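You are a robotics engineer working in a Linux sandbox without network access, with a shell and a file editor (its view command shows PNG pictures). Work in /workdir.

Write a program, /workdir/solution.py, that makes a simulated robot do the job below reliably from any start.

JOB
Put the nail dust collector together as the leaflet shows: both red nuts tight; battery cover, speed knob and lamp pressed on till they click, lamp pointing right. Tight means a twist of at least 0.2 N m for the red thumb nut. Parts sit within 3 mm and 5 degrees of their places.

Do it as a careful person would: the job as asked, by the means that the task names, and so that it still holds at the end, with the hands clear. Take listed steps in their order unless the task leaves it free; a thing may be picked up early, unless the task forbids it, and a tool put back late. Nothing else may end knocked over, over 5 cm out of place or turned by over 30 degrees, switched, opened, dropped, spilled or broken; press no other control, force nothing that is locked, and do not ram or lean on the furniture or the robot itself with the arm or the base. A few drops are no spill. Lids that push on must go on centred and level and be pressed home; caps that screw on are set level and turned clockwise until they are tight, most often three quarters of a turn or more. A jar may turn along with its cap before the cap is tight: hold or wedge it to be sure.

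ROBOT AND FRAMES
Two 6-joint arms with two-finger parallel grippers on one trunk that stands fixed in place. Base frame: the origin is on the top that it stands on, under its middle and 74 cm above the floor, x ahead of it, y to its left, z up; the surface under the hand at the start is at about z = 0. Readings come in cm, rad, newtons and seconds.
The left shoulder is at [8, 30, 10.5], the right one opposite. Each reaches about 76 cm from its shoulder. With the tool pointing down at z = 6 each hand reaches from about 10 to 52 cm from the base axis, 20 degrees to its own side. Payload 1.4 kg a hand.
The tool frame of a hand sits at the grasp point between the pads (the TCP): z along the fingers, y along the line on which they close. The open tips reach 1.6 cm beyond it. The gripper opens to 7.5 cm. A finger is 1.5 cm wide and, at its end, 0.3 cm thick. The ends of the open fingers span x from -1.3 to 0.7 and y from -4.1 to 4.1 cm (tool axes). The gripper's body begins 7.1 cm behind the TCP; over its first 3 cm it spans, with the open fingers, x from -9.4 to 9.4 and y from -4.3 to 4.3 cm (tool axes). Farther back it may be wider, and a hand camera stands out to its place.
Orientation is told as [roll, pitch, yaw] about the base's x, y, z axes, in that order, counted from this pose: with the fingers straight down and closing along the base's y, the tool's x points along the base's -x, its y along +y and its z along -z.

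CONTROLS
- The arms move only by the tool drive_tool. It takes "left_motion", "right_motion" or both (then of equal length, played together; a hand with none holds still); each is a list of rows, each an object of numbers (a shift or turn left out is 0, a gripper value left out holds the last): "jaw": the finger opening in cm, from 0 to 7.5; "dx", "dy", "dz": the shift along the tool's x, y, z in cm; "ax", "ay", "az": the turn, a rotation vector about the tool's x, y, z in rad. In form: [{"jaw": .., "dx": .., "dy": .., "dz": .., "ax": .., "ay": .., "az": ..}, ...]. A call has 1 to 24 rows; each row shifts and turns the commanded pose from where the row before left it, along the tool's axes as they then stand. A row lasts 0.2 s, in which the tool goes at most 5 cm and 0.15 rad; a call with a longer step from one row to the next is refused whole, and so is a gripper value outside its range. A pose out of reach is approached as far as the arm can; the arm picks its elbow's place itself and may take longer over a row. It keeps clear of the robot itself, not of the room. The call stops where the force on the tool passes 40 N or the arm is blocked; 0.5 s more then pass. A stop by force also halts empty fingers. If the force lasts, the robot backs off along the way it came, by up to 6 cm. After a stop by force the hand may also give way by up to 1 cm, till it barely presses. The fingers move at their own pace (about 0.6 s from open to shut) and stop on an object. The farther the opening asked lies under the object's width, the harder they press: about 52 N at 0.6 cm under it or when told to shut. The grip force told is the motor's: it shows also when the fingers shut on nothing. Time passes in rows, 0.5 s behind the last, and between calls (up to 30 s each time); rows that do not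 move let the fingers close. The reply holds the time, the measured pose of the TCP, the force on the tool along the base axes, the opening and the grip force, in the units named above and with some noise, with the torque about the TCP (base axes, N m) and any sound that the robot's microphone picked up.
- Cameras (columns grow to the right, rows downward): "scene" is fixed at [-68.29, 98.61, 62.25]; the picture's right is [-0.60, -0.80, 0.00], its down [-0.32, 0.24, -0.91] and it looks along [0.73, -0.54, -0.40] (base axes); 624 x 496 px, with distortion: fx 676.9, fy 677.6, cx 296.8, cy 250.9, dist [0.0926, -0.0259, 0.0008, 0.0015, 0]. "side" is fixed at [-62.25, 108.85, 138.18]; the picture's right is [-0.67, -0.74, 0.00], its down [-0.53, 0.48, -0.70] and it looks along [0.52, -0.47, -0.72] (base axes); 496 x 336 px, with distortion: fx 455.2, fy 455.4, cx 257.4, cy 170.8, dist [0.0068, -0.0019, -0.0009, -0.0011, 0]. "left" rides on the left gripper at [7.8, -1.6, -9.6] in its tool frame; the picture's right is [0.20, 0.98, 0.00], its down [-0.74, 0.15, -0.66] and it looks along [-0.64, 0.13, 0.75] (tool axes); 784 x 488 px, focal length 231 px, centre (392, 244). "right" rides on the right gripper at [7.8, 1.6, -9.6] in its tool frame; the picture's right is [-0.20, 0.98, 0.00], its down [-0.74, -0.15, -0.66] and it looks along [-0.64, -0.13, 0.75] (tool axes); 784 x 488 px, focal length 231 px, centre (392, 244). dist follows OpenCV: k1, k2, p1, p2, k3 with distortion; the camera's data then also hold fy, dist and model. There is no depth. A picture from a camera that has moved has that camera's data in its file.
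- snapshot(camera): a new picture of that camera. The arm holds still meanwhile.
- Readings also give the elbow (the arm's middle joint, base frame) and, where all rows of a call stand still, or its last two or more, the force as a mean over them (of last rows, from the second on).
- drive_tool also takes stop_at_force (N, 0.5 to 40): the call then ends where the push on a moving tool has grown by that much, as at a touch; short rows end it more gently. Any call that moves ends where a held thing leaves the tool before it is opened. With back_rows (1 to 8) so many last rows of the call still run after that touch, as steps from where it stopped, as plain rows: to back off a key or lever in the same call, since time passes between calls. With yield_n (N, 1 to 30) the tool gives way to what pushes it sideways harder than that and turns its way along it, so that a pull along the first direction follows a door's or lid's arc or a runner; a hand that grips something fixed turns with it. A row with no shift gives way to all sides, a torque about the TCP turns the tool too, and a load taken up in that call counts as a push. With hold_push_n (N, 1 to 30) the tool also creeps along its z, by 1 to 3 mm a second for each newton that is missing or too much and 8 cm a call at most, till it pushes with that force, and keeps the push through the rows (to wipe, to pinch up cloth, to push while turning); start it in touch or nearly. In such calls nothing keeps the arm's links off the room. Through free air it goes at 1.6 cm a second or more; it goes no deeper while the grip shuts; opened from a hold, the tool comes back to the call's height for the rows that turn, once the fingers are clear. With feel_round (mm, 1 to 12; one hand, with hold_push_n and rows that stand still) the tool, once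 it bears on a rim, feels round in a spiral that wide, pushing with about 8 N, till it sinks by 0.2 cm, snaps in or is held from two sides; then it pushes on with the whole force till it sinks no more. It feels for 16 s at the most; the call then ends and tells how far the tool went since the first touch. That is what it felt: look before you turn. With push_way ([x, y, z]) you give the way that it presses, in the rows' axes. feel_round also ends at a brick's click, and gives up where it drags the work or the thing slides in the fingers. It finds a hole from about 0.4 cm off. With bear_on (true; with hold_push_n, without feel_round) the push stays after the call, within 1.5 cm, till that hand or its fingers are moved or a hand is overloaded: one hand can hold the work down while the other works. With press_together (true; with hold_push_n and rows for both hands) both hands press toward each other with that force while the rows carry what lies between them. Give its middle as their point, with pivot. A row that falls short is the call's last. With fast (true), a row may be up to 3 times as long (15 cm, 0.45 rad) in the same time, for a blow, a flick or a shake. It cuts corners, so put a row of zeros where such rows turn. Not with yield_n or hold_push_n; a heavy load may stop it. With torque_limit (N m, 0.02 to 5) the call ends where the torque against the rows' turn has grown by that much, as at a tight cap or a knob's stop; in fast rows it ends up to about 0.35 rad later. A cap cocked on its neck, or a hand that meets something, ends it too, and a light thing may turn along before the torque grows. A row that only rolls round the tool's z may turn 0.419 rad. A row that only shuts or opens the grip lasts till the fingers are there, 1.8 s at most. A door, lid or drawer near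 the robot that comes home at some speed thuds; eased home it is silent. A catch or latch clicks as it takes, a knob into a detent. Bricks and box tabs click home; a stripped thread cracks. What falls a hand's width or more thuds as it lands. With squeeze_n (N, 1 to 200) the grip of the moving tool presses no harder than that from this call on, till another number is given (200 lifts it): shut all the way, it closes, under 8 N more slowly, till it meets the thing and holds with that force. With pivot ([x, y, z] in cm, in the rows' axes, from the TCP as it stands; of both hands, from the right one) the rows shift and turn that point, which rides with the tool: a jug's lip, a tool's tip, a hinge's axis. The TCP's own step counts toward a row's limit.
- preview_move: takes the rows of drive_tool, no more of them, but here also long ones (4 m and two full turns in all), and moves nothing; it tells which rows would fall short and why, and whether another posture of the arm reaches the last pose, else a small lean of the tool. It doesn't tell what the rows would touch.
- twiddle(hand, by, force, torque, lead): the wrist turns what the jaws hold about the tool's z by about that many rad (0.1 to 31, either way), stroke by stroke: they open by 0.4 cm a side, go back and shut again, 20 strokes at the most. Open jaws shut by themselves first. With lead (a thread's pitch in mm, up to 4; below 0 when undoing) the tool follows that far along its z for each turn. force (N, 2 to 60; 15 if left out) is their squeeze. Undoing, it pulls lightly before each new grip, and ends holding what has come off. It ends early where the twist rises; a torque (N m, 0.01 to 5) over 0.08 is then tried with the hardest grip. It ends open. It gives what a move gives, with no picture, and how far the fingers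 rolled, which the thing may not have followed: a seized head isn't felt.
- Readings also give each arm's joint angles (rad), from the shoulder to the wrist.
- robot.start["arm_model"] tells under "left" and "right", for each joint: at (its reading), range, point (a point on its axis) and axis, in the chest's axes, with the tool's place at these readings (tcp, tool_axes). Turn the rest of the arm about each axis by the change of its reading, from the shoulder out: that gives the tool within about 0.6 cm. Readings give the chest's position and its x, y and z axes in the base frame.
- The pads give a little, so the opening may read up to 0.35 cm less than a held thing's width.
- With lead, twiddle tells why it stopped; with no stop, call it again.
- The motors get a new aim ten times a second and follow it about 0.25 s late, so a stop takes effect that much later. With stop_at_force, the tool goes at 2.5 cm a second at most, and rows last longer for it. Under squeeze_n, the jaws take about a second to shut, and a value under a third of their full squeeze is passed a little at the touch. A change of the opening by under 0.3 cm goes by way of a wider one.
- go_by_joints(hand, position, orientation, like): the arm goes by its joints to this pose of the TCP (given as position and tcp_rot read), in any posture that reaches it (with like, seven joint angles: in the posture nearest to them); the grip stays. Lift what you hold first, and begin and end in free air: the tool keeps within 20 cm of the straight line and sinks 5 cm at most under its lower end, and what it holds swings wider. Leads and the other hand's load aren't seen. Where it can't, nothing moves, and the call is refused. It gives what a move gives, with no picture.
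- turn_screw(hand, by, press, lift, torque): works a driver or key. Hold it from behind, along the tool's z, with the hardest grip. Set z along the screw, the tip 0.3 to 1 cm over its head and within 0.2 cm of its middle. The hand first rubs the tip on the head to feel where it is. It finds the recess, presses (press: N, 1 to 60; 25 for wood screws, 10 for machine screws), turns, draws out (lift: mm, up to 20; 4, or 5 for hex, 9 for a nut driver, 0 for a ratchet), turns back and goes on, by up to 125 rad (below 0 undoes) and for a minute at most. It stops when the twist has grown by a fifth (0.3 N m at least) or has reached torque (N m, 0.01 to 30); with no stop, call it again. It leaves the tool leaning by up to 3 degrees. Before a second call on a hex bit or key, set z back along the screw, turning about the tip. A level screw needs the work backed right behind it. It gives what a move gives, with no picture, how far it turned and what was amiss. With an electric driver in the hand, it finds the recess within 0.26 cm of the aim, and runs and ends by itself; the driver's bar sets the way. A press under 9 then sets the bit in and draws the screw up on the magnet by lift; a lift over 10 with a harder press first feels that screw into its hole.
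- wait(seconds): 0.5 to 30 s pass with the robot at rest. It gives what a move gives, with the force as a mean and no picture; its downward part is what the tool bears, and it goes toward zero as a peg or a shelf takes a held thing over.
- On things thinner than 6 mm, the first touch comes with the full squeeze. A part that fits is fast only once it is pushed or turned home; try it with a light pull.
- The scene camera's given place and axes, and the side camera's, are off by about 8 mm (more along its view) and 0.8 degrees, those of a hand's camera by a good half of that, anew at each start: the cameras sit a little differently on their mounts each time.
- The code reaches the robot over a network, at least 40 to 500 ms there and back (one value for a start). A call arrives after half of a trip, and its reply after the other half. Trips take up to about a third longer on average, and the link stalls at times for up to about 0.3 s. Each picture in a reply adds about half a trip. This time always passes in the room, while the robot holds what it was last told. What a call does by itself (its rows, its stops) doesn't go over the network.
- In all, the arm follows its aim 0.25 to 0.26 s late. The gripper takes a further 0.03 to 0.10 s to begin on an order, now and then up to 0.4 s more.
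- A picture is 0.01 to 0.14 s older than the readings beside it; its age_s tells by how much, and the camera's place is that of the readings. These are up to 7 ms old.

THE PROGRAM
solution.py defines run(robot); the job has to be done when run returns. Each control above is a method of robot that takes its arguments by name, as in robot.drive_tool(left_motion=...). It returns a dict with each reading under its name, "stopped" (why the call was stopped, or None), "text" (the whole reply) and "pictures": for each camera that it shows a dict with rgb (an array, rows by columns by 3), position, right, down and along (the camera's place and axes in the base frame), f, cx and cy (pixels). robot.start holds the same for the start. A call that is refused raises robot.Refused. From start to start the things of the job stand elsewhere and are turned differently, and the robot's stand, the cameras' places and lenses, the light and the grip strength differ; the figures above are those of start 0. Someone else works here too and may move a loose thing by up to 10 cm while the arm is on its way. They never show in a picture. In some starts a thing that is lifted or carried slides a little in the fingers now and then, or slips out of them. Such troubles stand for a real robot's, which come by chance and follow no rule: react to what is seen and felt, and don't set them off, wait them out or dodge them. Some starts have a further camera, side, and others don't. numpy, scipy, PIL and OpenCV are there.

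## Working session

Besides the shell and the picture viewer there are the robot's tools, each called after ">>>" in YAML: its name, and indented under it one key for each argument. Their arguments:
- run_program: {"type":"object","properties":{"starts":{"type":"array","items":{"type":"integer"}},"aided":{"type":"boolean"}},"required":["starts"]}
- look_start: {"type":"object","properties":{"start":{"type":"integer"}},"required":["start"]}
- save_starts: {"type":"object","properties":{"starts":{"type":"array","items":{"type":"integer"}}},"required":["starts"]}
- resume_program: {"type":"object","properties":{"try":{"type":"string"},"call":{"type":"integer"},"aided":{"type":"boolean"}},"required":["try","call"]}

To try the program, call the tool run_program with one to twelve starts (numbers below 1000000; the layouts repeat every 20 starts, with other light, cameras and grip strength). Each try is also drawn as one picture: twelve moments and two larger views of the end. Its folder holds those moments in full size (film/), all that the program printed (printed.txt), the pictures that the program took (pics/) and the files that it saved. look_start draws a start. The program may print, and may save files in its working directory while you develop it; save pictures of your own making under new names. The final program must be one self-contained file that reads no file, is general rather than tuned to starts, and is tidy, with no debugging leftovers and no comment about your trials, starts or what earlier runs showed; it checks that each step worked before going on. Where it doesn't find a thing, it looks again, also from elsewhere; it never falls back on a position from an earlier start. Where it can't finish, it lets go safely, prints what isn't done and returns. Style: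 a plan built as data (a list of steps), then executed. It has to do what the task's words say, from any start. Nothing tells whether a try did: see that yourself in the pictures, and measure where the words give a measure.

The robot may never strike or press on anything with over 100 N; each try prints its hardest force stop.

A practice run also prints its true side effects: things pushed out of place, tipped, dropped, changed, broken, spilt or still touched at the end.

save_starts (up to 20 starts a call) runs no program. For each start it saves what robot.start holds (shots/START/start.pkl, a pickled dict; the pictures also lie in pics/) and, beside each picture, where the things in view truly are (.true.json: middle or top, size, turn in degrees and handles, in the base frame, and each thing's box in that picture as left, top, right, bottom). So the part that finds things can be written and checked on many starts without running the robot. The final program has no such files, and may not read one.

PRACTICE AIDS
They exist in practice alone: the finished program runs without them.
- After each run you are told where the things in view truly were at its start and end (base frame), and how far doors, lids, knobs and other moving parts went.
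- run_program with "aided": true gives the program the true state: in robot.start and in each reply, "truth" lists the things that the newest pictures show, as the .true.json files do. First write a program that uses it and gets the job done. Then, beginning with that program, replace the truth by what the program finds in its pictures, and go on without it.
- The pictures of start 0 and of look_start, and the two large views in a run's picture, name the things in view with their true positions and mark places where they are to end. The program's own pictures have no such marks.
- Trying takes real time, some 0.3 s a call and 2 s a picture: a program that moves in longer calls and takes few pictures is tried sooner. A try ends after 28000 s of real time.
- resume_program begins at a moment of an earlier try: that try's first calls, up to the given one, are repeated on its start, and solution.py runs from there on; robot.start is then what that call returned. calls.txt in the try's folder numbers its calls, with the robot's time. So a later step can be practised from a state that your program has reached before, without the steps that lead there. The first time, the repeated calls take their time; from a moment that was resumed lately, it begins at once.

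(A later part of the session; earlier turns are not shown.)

```bash
cd /workdir && ls && wc -l src/*.py && cat src/a_geometry.py src/b_kinematics.py src/c_shapes.py
```

```text
_all.py
all7.sh
crop.py
dev.py
dev_rec.py
e1.py
ed.py
f1.py
f2.py
fitd.py
lk.py
mont.py
off.py
old
p.sh
pics
runs
shots
solution.py
src
start0
t1.py
t10.py
t11.py
t12.py
t2.py
t3.py
t4.py
t5.py
t6.py
t7.py
t8.py
t9.py
v
x1.py
x10.py
x11.py
x12.py
x2.py
x3.py
x4.py
x5.py
x6.py
x7.py
x8.py
x9.py
x_survey.py
xl.py
   89 src/a_geometry.py
   63 src/b_kinematics.py
  213 src/c_shapes.py
  141 src/d_arm.py
  202 src/e_vision.py
  183 src/f_scene.py
   78 src/g_finder.py
   72 src/h_parts.py
  164 src/i_planner.py
   83 src/j_driver.py
  263 src/k_job.py
   22 src/l_plan.py
 1573 total
"""Puts the nail dust collector together with two arms and their hand cameras.

The hand cameras survey the table, which also calibrates the arms. Each part is then
fetched, lined up with its place by eye, seated by feel and checked in a new picture.
Lengths are in cm and angles in rad; a pose is a 4 x 4 matrix, a twist is (shift, turn).
"""
import itertools
from dataclasses import dataclass, replace

import cv2
import numpy as np
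from scipy.linalg import block_diag
from scipy.sparse import csr_matrix
from scipy.sparse.csgraph import dijkstra
from scipy.spatial import ConvexHull, KDTree
from scipy.spatial.transform import Rotation

DEG = np.pi / 180
X, Y, Z = 0, 1, 2


class Trouble(Exception):
    """Something did not work as intended."""


# ---------------------------------------------------------------- geometry

def shift(x=0.0, y=0.0, z=0.0):
    offset = np.stack(np.broadcast_arrays(x, y, z), -1)
    pose = np.tile(np.eye(4), offset.shape[:-1] + (1, 1))
    pose[..., :3, 3] = offset
    return pose


def turn(axis, angle):
    pose = np.tile(np.eye(4), np.shape(angle) + (1, 1))
    a, b = (axis + 1) % 3, (axis + 2) % 3
    pose[..., a, a] = pose[..., b, b] = np.cos(angle)
    pose[..., b, a] = np.sin(angle)
    pose[..., a, b] = -np.sin(angle)
    return pose


def inv(pose):
    return np.linalg.inv(pose)


def apply(pose, points):
    return np.asarray(points) @ np.swapaxes(pose[..., :3, :3], -1, -2) + pose[..., None, :3, 3]


def from_twist(twist):
    twist = np.asarray(twist, float)
    pose = shift(*twist.T[:3])
    pose[..., :3, :3] = Rotation.from_rotvec(twist[..., 3:]).as_matrix()
    return pose


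def to_twist(pose):
    return np.concatenate([pose[..., :3, 3], Rotation.from_matrix(pose[..., :3, :3]).as_rotvec()], -1)


def adjoint(pose):
    """Carries a twist from the pose's own axes into those of its parent."""
    axes = pose[:3, :3]
    return np.block([[axes, np.cross(pose[:3, 3], axes.T).T], [np.zeros((3, 3)), axes]])


def norm(vectors):
    return np.linalg.norm(vectors, axis=-1)


def unit(vectors):
    return vectors / (norm(vectors)[..., None] + 1e-12)


def wrap(angle, period=2 * np.pi):
    return (angle + period / 2) % period - period / 2


def spread(shifts, degrees):
    """Covariance of a twist with these standard deviations."""
    return np.diag(np.r_[np.ones(3) * shifts, np.ones(3) * degrees * DEG] ** 2)


def lattice(*axes):
    return np.stack(np.meshgrid(*axes, indexing="ij"), -1).reshape(-1, len(axes))


# ---------------------------------------------------------------- kinematics

SIDES = {"left": 1, "right": -1}
LINKS = shift(*np.array([[0, 0, 0], [2, 0, 0], [0, 0, 26.4], [-6, 0, 24.5], [0, 0, 7.4], [0, 0, 0],
                         [4.4, 0, 16.63]]).T)
AXES = (Z, Y, Y, Y, X, Z)
LOWEST = np.array([-2.58, -1.535, 0.035, -1.535, -1.535, -2.059])
HIGHEST = np.array([2.58, 2.059, 3.054, 1.535, 1.535, 2.059])
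STIFFNESS = np.array([80, 80, 80, 10, 10, 10])
DOWN = turn(Y, np.pi)


def chain(foot, joints, links=LINKS):
    """The poses of the six joints and of the tool."""
    poses = [foot]
    for link, axis, angle in zip(links, AXES, np.moveaxis(joints, -1, 0)):
        poses.append(poses[-1] @ link @ turn(axis, angle))
    return poses[1:] + [poses[-1] @ links[6]]


def posture(swing, reach, height, lean, roll, spin):
    """Joint angles for a wrist at this reach and height from the foot; NaN if too far."""
    upper, fore = LINKS[2, Z, 3], norm(LINKS[3, :3, 3])
    x = reach - LINKS[1, X, 3] - LINKS[4, Z, 3] * np.sin(lean)
    z = height + LINKS[4, Z, 3] * np.cos(lean)
    cosine = (x * x + z * z - upper ** 2 - fore ** 2) / (2 * upper * fore)
    bend = np.arccos(np.where(abs(cosine) < 0.98, cosine, np.nan))
    shoulder = np.arctan2(x, z) - np.arctan2(fore * np.sin(bend), upper + fore * cosine)
    elbow = bend - np.arctan2(LINKS[3, X, 3], LINKS[3, Z, 3])
    return np.stack(np.broadcast_arrays(swing, shoulder, elbow, np.pi - lean - shoulder - elbow, roll, spin), -1)


def solve(foot, tool):
    """Joint angles at which the motors read this tool pose."""
    wrist = inv(foot) @ tool @ inv(LINKS[6])
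    x, y, z = np.moveaxis(wrist[..., :3, 3], -1, 0)
    swing = np.arctan2(y, x)
    m = turn(Z, -swing) @ wrist
    return posture(swing, np.hypot(x, y), z, np.arctan2(m[..., X, Z], -m[..., Z, Z]),
                   np.arcsin(np.clip(-m[..., Y, Z], -1, 1)), np.arctan2(m[..., Y, X], m[..., Y, Y]))


def withdrawn(joints, up, back):
    """This posture with the wrist raised and drawn in; the hand leans outwards where it has to."""
    x, y, z = np.moveaxis(chain(np.eye(4), joints)[4][..., :3, 3], -1, 0)
    swing, shoulder, elbow, pitch, roll, spin = np.moveaxis(joints, -1, 0)
    moved = posture(swing, np.hypot(x, y) - back, z + up, np.pi - shoulder - elbow - pitch, roll, spin)
    moved[..., 3] = np.minimum(moved[..., 3], np.maximum(pitch, HIGHEST[3] - 0.04))
    return moved


def windup(joints, lever, force):
    """How far each joint's aim must lead for the tool to push down with this force at a point of its own."""
    *poses, tool = chain(np.eye(4), joints)
    point = apply(tool, [lever])[0]
    return [np.cross(point - pose[:3, 3], [0, 0, -force / 100]) @ pose[:3, axis] for pose, axis in zip(poses, AXES)] / STIFFNESS


def leeway(joints):
    """Angle left to the nearest joint limit; negative if the posture is impossible."""
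    return np.nan_to_num(np.minimum(joints - LOWEST, HIGHEST - joints), nan=-9).min(-1)


# ---------------------------------------------------------------- shapes

def ring(half_x, half_y, radius, z, at=(0, 0)):
    """Outline of a level rectangle with rounded corners."""
    arc = np.linspace(0, np.pi / 2, 7) if radius else np.zeros(1)
    if radius >= max(half_x, half_y):
        arc = arc[:-1]
    return np.vstack([
        np.c_[at[0] + sx * (half_x - radius) + radius * np.cos(arc + k * np.pi / 2),
              at[1] + sy * (half_y - radius) + radius * np.sin(arc + k * np.pi / 2), np.full(len(arc), z)]
        for k, (sx, sy) in enumerate(((1, 1), (-1, 1), (-1, -1), (1, -1)))])


def box(half_x, half_y, bottom, top, radius=0.0, at=(0, 0)):
    return np.array([ring(half_x, half_y, radius, z, at) for z in (bottom, top)])


def cushion(half_x, half_y, bottom, top, radius, bevel, at=(0, 0)):
    """A box whose upper edges are rounded off."""
    profile = [(0, bottom)] + [(bevel * (1 - np.cos(a)), top - bevel * (1 - np.sin(a)))
                               for a in np.linspace(0, np.pi / 2, 4)]
    return np.array([ring(half_x - i, half_y - i, max(radius - i, 0.05), z, at) for i, z in profile])


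def lathe(*profile, at=(0, 0)):
    return np.array([ring(radius, radius, radius, z, at) for radius, z in profile])


class Shape:
    """Edges to look for, coloured spots, and convex solids that hide things and must not be hit."""

    def __init__(self, step=0.3):
        self.step = step
        self.edges = np.zeros((0, 14))
        self.solids = []
        self.radius = 0
        self.colour, self.spots = None, np.zeros((0, 3))

    points = property(lambda self: self.edges[:, 0:3])
    outline = property(lambda self: self.points[::len(self.edges) // 70 + 1])
    tangents = property(lambda self: self.edges[:, 3:6])
    sharp = property(lambda self: self.edges[:, 12] > 0)
    weights = property(lambda self: self.edges[:, 13])

    def line(self, start, end, weight=1.0, faces=None):
        """Adds an edge between two faces, given by their normals."""
        start, way = np.array(start, float), np.subtract(end, start)
        count = max(1, int(norm(way) / self.step + 0.5))
        faces = np.array([[0, 0, 1], [0, 0, -1]] if faces is None else faces)
        rest = np.r_[unit(way), faces.ravel(), faces[0] @ faces[1] < 0.75, weight * norm(way) / count]
        points = start + np.outer((np.arange(count) + 0.5) / count, way)
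        if weight:
            self.edges = np.vstack([self.edges, np.c_[points, np.tile(rest, (count, 1))]])
        return self

    def loop(self, points, weight=1.0):
        for start, end in zip(points, np.roll(points, -1, 0)):
            self.line(start, end, weight)
        return self

    def solid(self, points):
        points = np.reshape(points, (-1, 3))
        planes = ConvexHull(points).equations
        planes = planes[np.unique(planes.round(3), axis=0, return_index=True)[1]]
        middle = (points.max(0) + points.min(0)) / 2
        self.solids.append((planes, middle, norm(points - middle).max()))
        self.radius = max(self.radius, norm(points).max())
        return self

    def body(self, rings, weight=1.0, foot=0.5, solid=True):
        """Adds a stack of rings with all its edges; the lowest ring counts `foot` times as much."""
        beside = np.roll(rings, -1, 1)
        up = unit(np.cross(rings[0], beside[0]).sum(0)) * np.ones_like(rings[0])
        faces = np.array([-up, *unit(np.cross(beside[1:] - rings[:-1], rings[1:] - beside[:-1])), up])
        for k, m in np.ndindex(rings.shape[:2]):
            self.line(rings[k, m], beside[k, m], weight * (1 if k else foot), faces[[k, k + 1], m])
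            if k:
                self.line(rings[k - 1, m], rings[k, m], weight, faces[k, [m - 1, m]])
        return self.solid(rings) if solid else self

    def paint(self, colour, xs, ys, z):
        self.colour, self.spots = colour, np.vstack([self.spots, lattice(xs, ys, [z])])
        return self

    def hides(self, eye, points, margin=-0.03):
        hidden = np.zeros(len(points), bool)
        rays = eye - points
        for planes, middle, radius in self.solids:
            near = np.flatnonzero(ray_gap(eye, points, middle[None])[:, 0] < radius + margin)
            outside = points[near] @ planes[:, :3].T + planes[:, 3] - margin
            rate = rays[near] @ planes[:, :3].T + 1e-12
            entry = np.where(rate < 0, -outside / rate, 0).max(1, initial=0)
            hidden[near] |= entry < np.where(rate > 0, -outside / rate, 1).min(1, initial=1)
        return hidden

    def distance(self, points, limit):
        """A lower bound on each point's distance from the shape, up to the limit."""
        gaps = np.full(len(points), float(limit))
        close = np.flatnonzero(norm(points) < self.radius + limit)
        for planes, middle, radius in self.solids:
            near = close[norm(points[close] - middle) < radius + gaps[close]]
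            gaps[near] = np.minimum(gaps[near], (points[near] @ planes[:, :3].T + planes[:, 3]).max(1))
        return gaps

    def facing(self, eye):
        """Indices of the creases and outlines that show from this place."""
        first, second = (((eye - self.points) * self.edges[:, i:i + 3]).sum(1) > 0 for i in (6, 9))
        index = np.flatnonzero(np.where(self.sharp, first | second, first ^ second))
        return index[~self.hides(eye, self.points[index])]


def ray_gap(eye, points, centres):
    """How closely each line of sight passes each centre."""
    rays, offsets = points - eye, centres - eye
    along = unit(rays) @ offsets.T
    reached = np.clip(along, 0, norm(rays)[:, None])
    return np.sqrt(np.maximum((offsets ** 2).sum(1) - 2 * along * reached + reached ** 2, 0))


DECK = 8.6
WELL = (0, -2.475)
STUDS = ((-5.94, -2.475), (5.94, -2.475))
BAY = (-13.65, -2.475)
SHAFT = (13.65, -5.44)
REST_PINS = ((-6.93, 7.12), (6.93, 7.12))
LAMP_PIN = (-13.65, 5.55)
BRUSH_HOLE = (13.65, 4.94)
FLOOR, BOSS_TOP, STUD_TOP, LEDGE, BAY_FLOOR, REBATE = 0.9, 3.05, 4.6, 5.35, 7.62, 8.28


def housing_shape():
    shape = Shape(0.5).body(box(16.6, 10.06, 0, DECK, 1.74), foot=0.1, solid=False)
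    shape.loop(ring(10.7, 6.75, 0, DECK, WELL)).loop(ring(10.23, 6.36, 0, REBATE, WELL), 0.5)
    shape.loop(ring(1.9, 3.53, 0, DECK, BAY)).loop(ring(1.28, 1.28, 1.28, DECK, BRUSH_HOLE))
    for side in (-1, 1):
        shape.solid(box(3.17, 10.03, 0, REBATE, 1.7, (side * 13.42, 0)))
        shape.solid(box(2.93, 10.03, 0, DECK, 1.7, (side * 13.66, 0)))
        shape.solid(box(10.24, 0.29, 0, LEDGE, at=(0, WELL[1] + side * 6.06)))
    shape.solid(box(14, 2.87, 0, DECK, at=(0, 7.16))).solid(box(14, 0.39, 0, DECK, at=(0, -9.64)))
    shape.solid(box(14, 3.07, 0, REBATE, at=(0, 6.95))).solid(box(14, 0.59, 0, REBATE, at=(0, -9.43)))
    pins = [(at, 0.39, DECK, DECK + 0.81) for at in REST_PINS] + [(at, 0.29, DECK, DECK + 1) for at in (SHAFT, LAMP_PIN)]
    pins += [(at, 0.7, FLOOR, BOSS_TOP) for at in STUDS] + [(at, 0.26, BOSS_TOP, STUD_TOP) for at in STUDS]
    for at, radius, bottom, top in pins:
        shape.body(lathe((radius, bottom), (radius, top), at=at), 0.3, foot=0)
    for at in (SHAFT, LAMP_PIN):
        shape.loop(ring(0.7, 0.7, 0.7, DECK + 0.03, at))
    return shape.paint("white", (-13, 13), (-8, 2, 8), DECK).paint("white", (-4, 4), (7,), DECK)


def leaflet_shape():
    board = apply(shift(0, -9.4, 0.3) @ turn(X, 62 * DEG), box(21, 14.85, -0.2, 0, at=(0, 14.85)))
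    shape = Shape(1.0).loop(board[1]).solid([*board[1], (-21, 9.7, 0), (21, 9.7, 0)])
    return shape.paint("paper", (-18, 0, 18), (-8.5,), 2.0)


def fan_shape():
    shape = Shape().body(box(4.37, 4.37, 0, 2.41, 0.62)).loop(ring(4.12, 4.12, 4.12, 2.41), 0.3)
    shape.body(lathe((1.8, 2.41), (1.8, 3.91)), foot=0)
    for side in (-1, 1):
        shape.body(box(1.5, 1.17, 2.03, 2.41, at=(side * 5.53, 0)))
        shape.loop(ring(0.36, 0.36, 0.36, 2.41, (side * 5.94, 0)), 0.5)
    return shape.paint("black", (-3.6, 3.6), (-3.6, 3.6), 2.45).paint("black", (-5, 5), (0,), 2.45)


def filter_shape():
    shape = Shape(0.4).body(box(10.17, 6.19, 0, 1.17), foot=1).body(box(2.43, 0.49, 1.17, 2.47), foot=0)
    for side in (-1, 1):
        shape.loop(ring(9.65, 2.53, 0, 1.17, (0, side * 3.14)))
    return shape.paint("teal", (-9.9, -5, 5, 9.9), (-5.9, 0, 5.9), 1.2)


def grille_shape():
    shape = Shape(0.4).body(box(10.64, 6.67, 0, 0.35, 0.34)).body(box(1.94, 0.42, 0.35, 1.76), foot=0.2)
    return shape.paint("copper", (-10.2, -5, 5, 10.2), (-6.3, 0, 6.3), 0.35)


def battery_shape():
    return Shape().body(cushion(1.8, 3.46, 0.08, 2.25, 0.3, 0.17)).paint("blue", (-1.2, 1.2), (-2.8, 0, 2.8), 2.25)


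def cover_shape():
    return Shape().body(box(2.21, 3.85, 0, 1.67, 0.38)).paint("pink", (-1.5, 1.5), (-3, 0, 3), 1.67)


def knob_shape():
    return Shape().body(lathe((1.32, 0), (1.28, 1.42), (1.12, 1.7))).paint("pink", (-0.5, 0.5), (-0.5, 0.5), 1.2)


def nut_shape():
    shape = Shape().body(lathe((1.28, 0.57), (1.21, 1.6)), foot=1).body(lathe((0.8, 0), (0.8, 0.6)), 0.5)
    return shape.loop(ring(0.32, 0.32, 0.32, 1.6), 0.5).paint("red", (-0.5, 0.5), (-0.5, 0.5), 1.2)


def rest_shape():
    shape = Shape(0.4).body(box(10.86, 2.23, 0, 1.15, 1.05), foot=0.7)
    shape.body(cushion(10.97, 2.38, 1.15, 3.35, 1.01, 0.81), foot=0)
    return shape.paint("mauve", (-9, -3, 3, 9), (-0.8, 0.8), 2.45)


def brush_shape():
    shape = Shape().body(lathe((1.18, 0), (1.18, 3.36)))
    shape.body(lathe((1.18, 3.36), (1.54, 4.6), (1.79, 5.3), (1.75, 6), (1.17, 6.55), (0.2, 6.8)), foot=0)
    return shape.paint("purple", (-0.7, 0.7), (-0.7, 0.7), 5.6)


def lamp_shape():
    shape = Shape().body(lathe((1.72, 0), (1.72, 0.42), (1.11, 2.09)), foot=0.8)
    shape.body(lathe((1.11, 2.0), (1.11, 2.9)), foot=0).body(lathe((0.28, 2.9), (0.28, 8)), 0.4, foot=0)
    shape.body(cushion(1.74, 0.92, 9.0, 9.8, 0.35, 0.25, (3.36, 0)), foot=1)
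    shape.solid([[x, y, z] for x, z in ((-0.28, 8), (0.28, 8), (0.3, 9.3), (1.6, 9.7), (1.6, 9.1)) for y in (-0.28, 0.28)])
    return shape.paint("white", (-0.7, 0.7), (-0.7, 0.7), 1.2).paint("white", (2.4, 3.3, 4.2), (0,), 9.5)
```

```bash
cd /workdir && cat src/d_arm.py src/e_vision.py src/f_scene.py
```

```text
# ---------------------------------------------------------------- the arms

TIP = 1.6
MAX_JAW = 7.5
STICKING = 0.35 * DEG
FINGER_TIP = [[0.46, 0, 1.6], [0.46, 0.26, 1.6], [-0.8, 0, 1.6], [-0.8, 0.26, 1.6]]
FINGER_WAIST = [[0.48, 0, -1.13], [0.48, 0.74, -1.13], [-2.8, 0, -1.13], [-2.8, 0.4, -1.13]]
FINGER_ROOT = [[0.5, 0, -4.8], [0.5, 2.3, -4.8], [-5.6, 0, -4.8], [-5.6, 1.8, -4.8]]
FINGER = (Shape().solid(FINGER_TIP + FINGER_WAIST).solid(FINGER_WAIST + FINGER_ROOT)
          .solid(box(3.7, 1.25, -6.9, -4.8, at=(-3.15, 1.25))))
PALM = Shape().solid(box(3.9, 4.9, -10, -6.3, at=(-3.3, 0)))
# Balls (x, y, z, radius) that cover the links, by their place in the chain.
LINK_BALLS = {
    0: [(0, 0, -7, 4.2), (2, 0, 0, 4.8)],
    1: [(0, 0, z, 4.0) for z in (6, 11, 16, 21)] + [(0, 0, 26.4, 5.5)],
    2: [(-4, 0, 3, 4.8)] + [(-6, 0, z, 3.8) for z in (8, 12, 16, 20)] + [(-6, 0, 24.5, 4.4)],
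    3: [(0, 0, 7.4, 4.2), (-6, 0, 7.4, 4.4)],
    5: [(0, 0, 4.5, 3.4)],
    6: [(-3, y, -6, 4.8) for y in (-3.5, 3.5)] + [(-1, y, -1, 2.6) for y in (-3.8, 3.8)] + [(8, 0, -10.3, 3), (4, 0, -10.5, 1.5)],
}
MAST = Shape().solid(lathe((5.5, 0), (5, 6))).solid([ring(3.5, 3.5, 3.5, 6), ring(3.5, 3.5, 3.5, 60, (-15, 0))])
# Errors of such an arm, typical and their deviation: the joints' zeros, their sag per N m and
# their play (degrees); then the twists of the foot, of five links and of the tool (cm, degrees).
ERROR_UNITS = np.ravel([[DEG] * 6] * 3 + [[1, 1, 1, DEG, DEG, DEG]] * 7)
TYPICAL_ERRORS = ERROR_UNITS * np.ravel(
    [[0, 0.4, -0.1, 0, 0, 0], [0, 0.01, 0.05, 0.43, 0.96, 0], [-0.11, -0.03, -0.01, -0.01, -0.02, 0],
     [0.25, 0, -0.4, 0, -0.9, 0]] + [[0] * 6] * 5 + [[0.07, 0, -0.2, 0, 0, 0]])
ERROR_DEVIATIONS = ERROR_UNITS * np.ravel(
    [[0.4, 0.5, 0.6, 2.3, 1.6, 3], [0, 0.03, 0.03, 0.06, 0.08, 0], [0.03] * 6, [1, 0.45, 0.25, 0.25, 0.3, 0]]
    + [[0.12, 0.04, 0.12, 0.1, 0.1, 0.1]] * 5 + [[0.1, 0.05, 0.1, 0.17, 0.15, 0.4]])


def finger_outline(side, gap):
    """The edges of both fingers as a hand's own camera sees them."""
    blade = [(0.48, 2.28, -4.81), (0.48, 0.74, -1.13), (0.46, 0.26, 1.6), (0.43, 0, 1.6), (-0.79, 0, 1.57),
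             (-4.09, 0, -2.83)]
    strokes = [(-side, [(-1.01, 2.48, -6.11), (0.53, 2.5, -6.09)] + blade), (-side, [(0.53, 2.5, -6.09), (0.51, 0, -6.22)]),
               (side, [(0.3, 2.47, -6.18)] + blade), (side, [(0.56, -3.5, -6.32), (0.57, -1.4, -6.32)])]
    shape = Shape(0.22)
    for sign, stroke in strokes:
        for start, end in itertools.pairwise((np.array(stroke) + [0, gap / 2, 0]) * [1, sign, 1]):
            shape.line(start, end)
    return shape


def hand_solids(gap):
    """(shape, pose in the tool's axes) of the palm and the fingers."""
    return [(PALM, np.eye(4))] + [(FINGER, np.diag([1, side, 1, 1]) @ shift(y=gap / 2)) for side in (1, -1)]


def hand_probes(side, gap):
    """Balls (x, y, z, radius) in the tool's axes that stand for a hand when room is checked."""
    levels = np.array([FINGER_TIP, FINGER_WAIST, FINGER_ROOT])
    finger = np.vstack([*np.linspace(levels[0], levels[1], 4)[:-1], *np.linspace(levels[1], levels[2], 4)]) + [0, gap / 2, 0]
    palm = lattice(np.linspace(-7.2, 0.6, 5), np.linspace(-1, 1, 9) * max(4.9, gap / 2 + 2.5), [-6.3])
    points = np.vstack([finger, finger * [1, -1, 1], palm])
    return np.vstack([np.c_[points, np.zeros(len(points))], (8.4, -1.7 * side, -10.3, 2.6), (4, 0, -10.5, 1.5)])


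def weight_torques(joints):
    """Torque of the arm's own weight on each joint, in N m."""
    poses = chain(np.eye(4), joints)
    at, along = [pose[..., :3, 3] for pose in poses], poses[6][..., :3, Z]
    masses = ((1, 1.4, (at[1] + at[2]) / 2), (2, 1.0, (at[2] + at[3]) / 2), (3, 0.47, (at[3] + at[4]) / 2),
              (4, 0.4, at[4] + 3 * along), (5, 0.6, at[4] + 8 * along))
    return np.stack([sum((np.cross(centre - at[j], [0, 0, -0.098 * kg]) * poses[j][..., :3, axis]).sum(-1)
                         for link, kg, centre in masses if link >= j) for j, axis in enumerate(AXES)], -1)


def camera_pose(picture):
    pose = shift(*picture["position"])
    pose[:3, :3] = Rotation.from_matrix(np.transpose([picture[key] for key in ("right", "down", "along")])).as_matrix()
    return pose


class Arm:
    """Readings, commanded posture and calibration of one arm."""

    def __init__(self, hand, start):
        self.hand = hand
        self.foot = shift(6, 30 * SIDES[hand], 10.5)
        self.parked = posture(SIDES[hand] * 1.0, 21, 31, 0.4, 0, 0)
        self.errors = TYPICAL_ERRORS
        self.play = np.zeros(6)
        self.joints = self.aim = self.passed = solve(self.foot, self.read_pose(start))
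        self.told_mount = self.mount = inv(self.read_pose(start)) @ camera_pose(start["pictures"][hand])
        self.nudge, self.nudged_at = np.zeros(6), self.joints
        self.note(start)

    def read_pose(self, reply):
        roll, pitch, yaw = reply[self.hand + "_tcp_rot"]
        return shift(*reply[self.hand + "_position"]) @ turn(Z, yaw) @ turn(Y, pitch) @ turn(X, roll) @ DOWN

    def note(self, reply):
        self.joints = solve(self.foot, self.read_pose(reply))
        self.gap = reply[self.hand + "_finger_gap"]
        self.force = np.array(reply[self.hand + "_force"])
        self.torque = np.array(reply[self.hand + "_ft_torque"])
        self.pass_through(self.joints)

    def pass_through(self, joints):
        """Keeps track of the side of its play on which each joint lies."""
        self.play = np.clip(self.play + (joints - self.passed) / (0.13 * DEG), -1, 1)
        self.passed = joints

    def motor_pose(self, joints):
        return chain(self.foot, joints)[-1]

    def model(self, joints, play, errors=None):
        """Where the tool truly is when the motors read these angles."""
        zero, sag, slack, *twists = np.split(self.errors if errors is None else errors, 10, -1)
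        links = [link @ from_twist(twist) for link, twist in zip(LINKS, twists)]
        return chain(self.foot, joints + zero + sag * weight_torques(joints) + slack * play, links)[-1]

    def tool_at(self, joints):
        """The model, corrected near the posture of the last picture by what that picture showed."""
        nearness = np.exp(-(norm(joints - self.nudged_at) / 0.5) ** 2)
        return self.model(joints, self.play) @ from_twist(self.nudge * nearness[..., None])

    @property
    def pose(self):
        return self.tool_at(self.joints)

    def joints_for(self, tool):
        """Motor angles that truly put the tool at this pose; NaN where it is out of reach."""
        joints = solve(self.foot, tool)
        for _ in range(3):
            known = np.where(np.isnan(joints), self.joints, joints)
            joints = solve(self.foot, tool @ inv(self.tool_at(known)) @ self.motor_pose(known))
        return joints

    def rough_joints_for(self, tool):
        """The same within a degree, quickly."""
        zero, _, _, foot, *_, tip = np.split(self.errors, 10)
        return solve(self.foot @ from_twist(foot), tool @ inv(from_twist(tip))) - zero

    def balls(self, joints, links):
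        """Centres and radii of the balls that cover these links."""
        poses = chain(self.foot @ from_twist(self.errors[18:24]), joints + self.errors[:6])
        return (np.concatenate([apply(poses[k], np.array(LINK_BALLS[k])[:, :3]) for k in links], -2),
                np.array([ball[3] for k in links for ball in LINK_BALLS[k]]))
# ---------------------------------------------------------------- pictures

# A colour is (lightness over the table's, red over green, blue over green) as logarithms: middle, leeway.
COLOURS = {
    "white": ((0.8, 0.02, -0.02), (0.5, 0.12, 0.16)),
    "paper": ((0.4, 0.04, -0.08), (0.9, 0.2, 0.3)),
    "black": ((-0.8, 0, 0), (0.6, 0.15, 0.2)),
    "teal": ((0.3, -0.46, -0.03), (0.8, 0.22, 0.18)),
    "copper": ((0.5, 0.2, -0.1), (1.0, 0.14, 0.18)),
    "blue": ((-0.1, -0.46, 0.6), (0.8, 0.3, 0.3)),
    "mauve": ((0.15, 0.06, 0.08), (0.5, 0.1, 0.14)),
    "red": ((-0.2, 1.02, -0.1), (0.9, 0.35, 0.25)),
    "pink": ((0.4, 0.38, 0.1), (0.7, 0.15, 0.15)),
    "purple": ((0, 0.36, 0.5), (0.7, 0.18, 0.2)),
}


def likeness(colour, rgb, table_tone):
    red, green, blue = np.moveaxis(np.log(rgb + np.float32(5)), -1, 0)
    values = ((red + green + blue) / 3 - table_tone, red - green, blue - green)
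    return np.exp(-0.5 * sum(((value - middle) / leeway) ** 2 for value, middle, leeway in zip(values, *COLOURS[colour])))


def sample(image, pixels):
    return cv2.remap(image, pixels.astype(np.float32), None, cv2.INTER_LINEAR)


def edge_field(image, blur, faint):
    """Edge direction (as a doubled angle) at each pixel, fading out where the contrast is faint."""
    image = cv2.GaussianBlur(image, (0, 0), blur)
    gx, gy = cv2.Sobel(image, -1, 1, 0, scale=blur / 8), cv2.Sobel(image, -1, 0, 1, scale=blur / 8)
    xx, yy, xy = (cv2.transform(a * b, np.ones((1, 3))) for a, b in ((gx, gx), (gy, gy), (gx, gy)))
    return np.dstack([xx - yy, 2 * xy]) / (xx + yy + faint ** 2)[..., None]


@dataclass
class Sighting:
    """What one picture says about the twist between a shape's expected and its true pose."""
    twist: np.ndarray
    info: np.ndarray
    pull: np.ndarray
    match: float
    tint: float
    length: float


class View:
    """One picture of a hand camera, with the state of the arms when it was taken."""

    def __init__(self, arm, picture, arms):
        self.arm, self.rgb, self.focal = arm, picture["rgb"], picture["f"]
        self.centre = np.array([picture["cx"], picture["cy"]]) - 0.5
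        self.size = np.array(self.rgb.shape[1::-1])
        self.joints = arm.joints
        self.play, self.nudge = arm.play, np.zeros(6)
        self.own_hand = hand_solids(arm.gap)
        self.balls = [np.concatenate(part) for part in
                      zip(*(each.balls(each.joints, [k for k in LINK_BALLS if k < 6 or each is not arm]) for each in arms))]
        table = apply(inv(self.camera), lattice(np.arange(5, 68, 3.0), np.arange(-60, 61, 3.0), [0]))
        table = sample(self.rgb, self.project(table)[None])[0][~self.hides(table)]
        self.table_tone = float(np.log(np.median(table if len(table) > 20 else self.rgb) + 5))

    @property
    def tool(self):
        return self.arm.model(self.joints, self.play) @ from_twist(self.nudge)

    @property
    def camera(self):
        return self.tool @ self.arm.mount

    def tones(self):
        """The picture on a scale on which equal contrasts give equal steps."""
        return cv2.LUT(self.rgb, np.log(np.arange(256, dtype=np.float32) + 60))

    def project(self, points):
        return points[..., :2] / np.maximum(points[..., 2:], 0.01) * self.focal + self.centre

    def rays(self, pixels):
        return unit(np.c_[(pixels - self.centre) / self.focal, np.ones(len(pixels))])

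    def hides(self, points, bodies=()):
        """Which points (in the camera's axes) lie outside the picture, or behind the robot or the bodies."""
        tool = self.tool
        camera = tool @ self.arm.mount
        hidden = (abs(self.project(points) - self.centre) > self.size / 2 - 5).any(1)
        centres, radii = self.balls
        hidden |= (ray_gap(np.zeros(3), points, apply(inv(camera), centres)) < radii).any(1)
        for shape, pose in [(s, tool @ p) for s, p in self.own_hand] + list(bodies):
            into = inv(pose) @ camera
            hidden |= shape.hides(into[:3, 3], apply(into, points), 0.1)
        return hidden

    def trace(self, shape, index, pose):
        """Pixels, unit normals and weights of edge samples, and how a twist moves them along the normals."""
        points, tangents = apply(pose, shape.points[index]), shape.tangents[index] @ pose[:3, :3].T
        depth = points[:, 2:]
        along = (tangents[:, :2] * depth - points[:, :2] * tangents[:, 2:]) * self.focal / depth ** 2
        normals = unit(along)[:, ::-1] * [-1, 1]
        slope = np.c_[normals, -(normals * points[:, :2]).sum(1) / depth[:, 0]] * self.focal / depth @ pose[:3, :3]
        return (self.project(points), normals, shape.weights[index] * norm(along),
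                np.c_[slope, np.cross(shape.points[index], slope)])

    def sight(self, shape, pose, doubt, hides):
        """Fits the shape's edges near this pose, whose twist has the covariance `doubt`."""
        def showing(at):
            index = shape.facing(inv(at)[:3, 3])
            return index[~hides(apply(at, shape.points[index]))]

        index = showing(pose)
        if len(index) < 12:
            return None
        tones = self.tones()
        twist = self.hunt(tones, shape, index, pose, doubt)
        index = showing(pose @ from_twist(twist))
        if len(index) < 12:
            return None
        tones = cv2.GaussianBlur(tones, (0, 0), 0.7)
        for reach in (5, 4, 3, 2.5, 2.5, 2.5):
            pixels, normals, lengths, slopes = self.trace(shape, index, pose @ from_twist(twist))
            offsets, strengths = nearest_edges(tones, pixels, normals, reach)
            weights = 0.4 * lengths * strengths / (1 + (3 * offsets / reach) ** 2) ** 2
            info = slopes.T @ (slopes * weights[:, None])
            pull = slopes.T @ (weights * offsets) + info @ twist
            twist = np.linalg.solve(info + inv(2 * doubt), pull)
        match = np.average(strengths * (abs(offsets) < 1), weights=lengths)
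        return Sighting(twist, info, pull, match, self.tint(shape, pose @ from_twist(twist), hides), lengths.sum())

    def tint(self, shape, pose, hides):
        """How well the colour at the shape's spots fits; 0.5 if none of them shows."""
        spots = apply(pose, shape.spots)
        showing = ~hides(spots)
        if not showing.any():
            return 0.5
        return likeness(shape.colour, sample(self.rgb, self.project(spots[None, showing])), self.table_tone).mean()

    def hunt(self, tones, shape, index, pose, doubt):
        """The twist, among many drawn from the doubt, under which most edges run as expected."""
        random = np.random.default_rng(0)
        index = random.permutation(index)[:160]
        pixels, normals, lengths, slopes = self.trace(shape, index, pose)
        blur = np.sqrt(np.average(((slopes @ doubt) * slopes).sum(1), weights=lengths))
        low = np.clip(pixels.min(0) - 6 * blur - 10, 0, self.size - 20).astype(int)
        high = np.clip(pixels.max(0) + 6 * blur + 10, low + 20, self.size).astype(int)
        tones = tones[low[1]:high[1], low[0]:high[0]]
        doubled = np.c_[normals[:, 0] ** 2 - normals[:, 1] ** 2, 2 * normals.prod(1)].astype(np.float32)
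        root = np.linalg.cholesky(doubt)
        best, width = np.zeros((1, 6)), 1.6
        while blur * width > 0.9:
            draws = np.vstack([best, best[random.integers(len(best), size=700)] + width * random.normal(size=(700, 6))])
            points = apply((pose @ from_twist(draws @ root.T)).astype(np.float32), shape.points[index].astype(np.float32))
            found = sample(edge_field(tones, np.clip(blur * width / 4, 0.9, 3.5), 0.015), self.project(points) - low)
            agreement = np.maximum(np.einsum("dpk,pk->dp", found, doubled), 0) ** 2
            score = agreement @ lengths / lengths.sum() - 0.002 * (draws ** 2).sum(1)
            best, width = draws[np.argsort(-score)[:15]], width / 2.2
        return root @ best[0]


def nearest_edges(tones, pixels, normals, reach):
    """Offset along each normal to the likeliest edge within reach, and how sure that edge is."""
    steps = np.arange(-reach - 1, reach + 1.01, 0.5)
    across = pixels[:, None] + steps[:, None] * normals[:, None]
    along = normals[:, None, ::-1] * [1, -1]
    lanes = [sample(tones, across + k * along) for k in (-1.3, 0, 1.3)]
    profile = sum(lanes) / 3
    lengthwise = norm(lanes[2] - lanes[0])[:, 1:-1] / 2.6
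    contrast = np.maximum(norm(profile[:, 2:] - profile[:, :-2]), 1e-6) / 0.035
    parallel = (contrast * 0.035 > 2 * lengthwise)[:, 1:-1]
    before, here, after = contrast[:, :-2], contrast[:, 1:-1], contrast[:, 2:]
    offsets = steps[2:-2] + np.clip(0.25 * (before - after) / np.minimum(before - 2 * here + after, -1e-6), -0.5, 0.5)
    peaks = np.where((here > before) & (here >= after) & parallel, here, 0)
    best = np.arange(len(pixels)), (peaks / (peaks + 2) * np.exp(-(steps[2:-2] / reach) ** 2)).argmax(1)
    return offsets[best], peaks[best] ** 2 / (peaks[best] ** 2 + 1)


def calibrate_mount(views):
    """Finds how a camera sits on its hand from where the fingers show in its pictures."""
    arm = views[0].arm
    outline, to_tool = finger_outline(SIDES[arm.hand], arm.gap), adjoint(arm.told_mount)
    doubt = to_tool @ spread(0.35, 0.22) @ to_tool.T
    sightings = [view.sight(outline, inv(arm.told_mount), doubt, lambda points: points[:, Z] < 0) for view in views]
    best = sorted(sightings, key=lambda sighting: sighting.match)[len(views) // 3:]
    twist = np.linalg.solve(sum(s.info for s in best) / 3 + inv(doubt), sum(s.pull for s in best) / 3)
    arm.mount = inv(from_twist(twist)) @ arm.told_mount


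def shared_features(views):
    """For pairs of pictures: their numbers and the rays to the features that show in both."""
    sift, matcher, found = cv2.SIFT_create(600, contrastThreshold=0.015), cv2.BFMatcher(), []
    for view in views:
        points, descriptors = sift.detectAndCompute(cv2.cvtColor(view.rgb, cv2.COLOR_RGB2GRAY), None)
        rays = view.rays(np.reshape([point.pt for point in points], (-1, 2)))
        free = ~view.hides(100 * rays)
        found.append((rays[free], descriptors[free] if free.any() else []))
    for (i, (rays_i, marks_i)), (j, (rays_j, marks_j)) in itertools.combinations(enumerate(found), 2):
        if min(len(marks_i), len(marks_j)) < 12:
            continue
        pairs = np.array([(a.queryIdx, a.trainIdx) for a, b in matcher.knnMatch(marks_i, marks_j, 2)
                          if a.distance < 0.7 * b.distance])
        if len(pairs) >= 12:
            yield i, j, rays_i[pairs[:, 0]], rays_j[pairs[:, 1]]


# ---------------------------------------------------------------- what is known of the scene

NUDGE = spread(0.08, 0.2)
FLAT = spread([0.5, 0.5, 0.01], [0.02, 0.02, 3])
LOOSE = spread(0.3, 4)
RECOGNISED = 0.5
ROUND = 15 * DEG


class Thing:
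    """A rigid thing; its pose is kept relative to what carries it (the table, an arm or the housing)."""

    def __init__(self, name, shape, period=2 * np.pi):
        self.name, self.shape, self.period = name, shape, period
        self.carrier = self.local = None

    @property
    def pose(self):
        return self.local if self.carrier is None else self.carrier.pose @ self.local

    def discernible(self, doubt):
        """This covariance without the turn about its own axis if the thing is round."""
        scale = np.r_[np.ones(5), 1 if self.period > ROUND else 0.05]
        return doubt * np.outer(scale, scale)


def misfit(thing, pose):
    """Covariance of a sighting's error that comes from a shape being slightly unlike the real thing."""
    depth = np.r_[inv(pose)[:3, 3] * 0.08 / thing.shape.radius, 0, 0, 0]
    return spread(0.02, 0.08 + 1 / thing.shape.radius) + np.outer(depth, depth)


class Scene:
    """Joint estimate (a Kalman filter) of the arms' errors and the poses of all things."""

    def __init__(self, arms, things):
        self.arms, self.things = arms, things
        doubts = [np.diag(ERROR_DEVIATIONS ** 2)] * len(arms) + [np.eye(6)] * len(things)
        ends = np.cumsum([len(doubt) for doubt in doubts])
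        self.slots = {owner: slice(end - len(doubt), end) for owner, doubt, end in zip(arms + things, doubts, ends)}
        self.doubt = block_diag(*doubts)
        for arm in arms:
            self.anchor(arm)

    def anchor(self, arm):
        """Uses that the readings place the fingers within millimetres in the middle of the arm's range."""
        read = arm.foot @ shift(33.7, 0, 1.5) @ DOWN
        joints, info = solve(arm.foot, read), inv(spread(0.35, 90))
        change, self.doubt, _ = self.weigh(self.tool_slopes(arm, joints, 0), 0, info,
                                           info @ to_twist(inv(arm.model(joints, 0)) @ read))
        self.correct(change)

    def known(self, but=()):
        return [thing for thing in self.things if thing.local is not None and thing not in but]

    def put(self, thing, pose, doubt, carrier=None):
        """Starts the estimate of a thing afresh at this pose in the base frame."""
        thing.carrier, thing.local = carrier, pose if carrier is None else inv(carrier.pose) @ pose
        slot = self.slots[thing]
        self.doubt[slot] = self.doubt[:, slot] = 0
        self.unsettle(thing, doubt)

    def unsettle(self, thing, doubt):
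        self.doubt[self.slots[thing], self.slots[thing]] += thing.discernible(doubt)

    def tool_slopes(self, arm, joints, play):
        """How the tool's twist in this posture depends on the estimate."""
        slopes = np.zeros((6, len(self.doubt)))
        varied = arm.model(joints, play, arm.errors + 1e-6 * np.eye(len(arm.errors)))
        slopes[:, self.slots[arm]] = to_twist(inv(arm.model(joints, play)) @ varied).T / 1e-6
        return slopes

    def expect(self, view, thing):
        """A thing's pose before the camera, and how its twist depends on the estimate and on the view's nudge."""
        slopes = np.zeros((6, len(self.doubt)))
        slopes[:, self.slots[thing]] = np.eye(6)
        if thing.carrier is view.arm:
            return inv(view.arm.mount) @ thing.local, slopes, np.zeros((6, 6))
        if isinstance(thing.carrier, Thing):
            slopes[:, self.slots[thing.carrier]] = adjoint(inv(thing.local))
        from_tool = inv(view.tool) @ thing.pose
        by_nudge = -adjoint(inv(from_tool))
        return inv(view.arm.mount) @ from_tool, slopes + by_nudge @ self.tool_slopes(view.arm, view.joints, view.play), by_nudge

    def correct(self, change):
        for arm in self.arms:
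            arm.errors = arm.errors + change[self.slots[arm]]
        for thing in self.known():
            thing.local = thing.local @ from_twist(change[self.slots[thing]])

    def weigh(self, slopes, noise, info, pull):
        """Kalman step: the change of the estimate, its new doubt, and the weighted surprise."""
        shared = self.doubt @ slopes.T
        damping = inv(np.eye(len(info)) + info @ (slopes @ shared + noise))
        doubt = self.doubt - shared @ damping @ info @ shared.T
        return shared @ damping @ pull, (doubt + doubt.T) / 2, damping @ pull

    def calibrate(self, views):
        """Tunes the arms' errors till the rays to features that two pictures share meet."""
        pairs = list(shared_features(views))
        noise, total = block_diag(*[NUDGE] * len(views)), np.zeros(len(self.doubt))
        for tolerance in np.geomspace(0.08, 0.003, 12):
            cameras = [view.camera for view in views]
            to_base = [adjoint(view.tool) for view in views]
            info, pull = np.zeros_like(noise), np.zeros(len(noise))
            for i, j, first, second in pairs:
                a, b = first @ cameras[i][:3, :3].T, second @ cameras[j][:3, :3].T
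                start, end = cameras[i][:3, 3], cameras[j][:3, 3]
                normal = np.cross(a, b)
                by_a, by_b = np.cross(a, np.cross(b, end - start)), np.cross(b, np.cross(end - start, a))
                scale = np.sqrt(norm(by_a) ** 2 + norm(by_b) ** 2 + 1)
                miss = normal @ (end - start) / scale
                rows = np.c_[np.c_[-normal, by_a - np.cross(start, normal)] @ to_base[i],
                             np.c_[normal, by_b + np.cross(end, normal)] @ to_base[j]] / scale[:, None]
                weights = min(1, 30 / len(a)) / tolerance ** 2 / (1 + (miss / tolerance) ** 2) ** 2
                index = np.r_[6 * i:6 * i + 6, 6 * j:6 * j + 6]
                info[np.ix_(index, index)] += rows.T @ (rows * weights[:, None])
                pull[index] -= rows.T @ (weights * miss)
            slopes = np.vstack([self.tool_slopes(view.arm, view.joints, view.play) for view in views])
            pull += info @ (slopes @ total + np.concatenate([view.nudge for view in views]))
            change, doubt, surprise = self.weigh(slopes, noise, info, pull)
            self.correct(change - total)
            total = change
            for view, nudge in zip(views, (noise @ surprise).reshape(-1, 6)):
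                view.nudge = nudge
        self.doubt = doubt

    def predict(self, view, thing):
        """A thing's pose before the camera and the covariance of its twist."""
        pose, slopes, by_nudge = self.expect(view, thing)
        return pose, slopes @ self.doubt @ slopes.T + by_nudge @ NUDGE @ by_nudge.T

    def sight(self, view, thing, more_doubt=0):
        pose, doubt = self.predict(view, thing)
        bodies = [(other.shape, other.pose) for other in self.known([thing])]
        return view.sight(thing.shape, pose, doubt + more_doubt, lambda points: view.hides(points, bodies))

    def surprises(self, view, thing, sighting):
        pose, doubt = self.predict(view, thing)
        damping = inv(np.eye(6) + sighting.info @ (doubt + misfit(thing, pose)))
        return sighting.twist @ damping @ sighting.info @ sighting.twist > 25

    def recognise(self, view, thing):
        """Sights a thing where it should be or else close by, in which case it is taken to have moved."""
        steady = self.sight(view, thing)
        if steady is None or steady.match > 0.7 and not self.surprises(view, thing, steady):
            return steady
        jump = thing.discernible(FLAT if thing.carrier is None else LOOSE)
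        moved = self.sight(view, thing, jump)
        margin = -0.05 if self.surprises(view, thing, steady) else 0.1
        if moved and moved.match > max(steady.match + margin, RECOGNISED):
            self.unsettle(thing, jump * self.surprises(view, thing, moved))
            return moved
        return steady

    def rate(self, thing, views):
        """How well a thing's edges and colour fit in the pictures that show it best."""
        bodies = [(other.shape, other.pose) for other in self.known([thing])]

        def showing(view):
            points = apply(inv(view.camera) @ thing.pose, thing.shape.points[::len(thing.shape.points) // 25])
            return np.mean(~view.hides(points, bodies)) ** 2 / norm(points).mean()

        sightings = [self.sight(view, thing) for view in sorted(views, key=showing)[-4:]]
        return np.mean([s.match * s.tint for s in sightings if s] or 0)

    def observe(self, view, things):
        """Updates the estimate from a picture; returns those of the things that should show but do not."""
        view.nudge = np.zeros(6)
        sightings = {thing: self.recognise(view, thing) for thing in things}
        self.last = sightings
        seen = {thing: s for thing, s in sightings.items() if s and s.match > RECOGNISED}
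        if seen:
            poses, slopes, by_nudge = zip(*(self.expect(view, thing) for thing in seen))
            slopes, by_nudge = np.vstack(slopes), np.vstack(by_nudge)
            noise = by_nudge @ NUDGE @ by_nudge.T + block_diag(*map(misfit, seen, poses))
            change, self.doubt, surprise = self.weigh(slopes, noise, block_diag(*[s.info for s in seen.values()]),
                                                      np.concatenate([s.pull for s in seen.values()]))
            self.correct(change)
            view.nudge = NUDGE @ by_nudge.T @ surprise
        return [thing for thing, s in sightings.items() if s and thing not in seen and s.length > 15 * thing.shape.radius]
```

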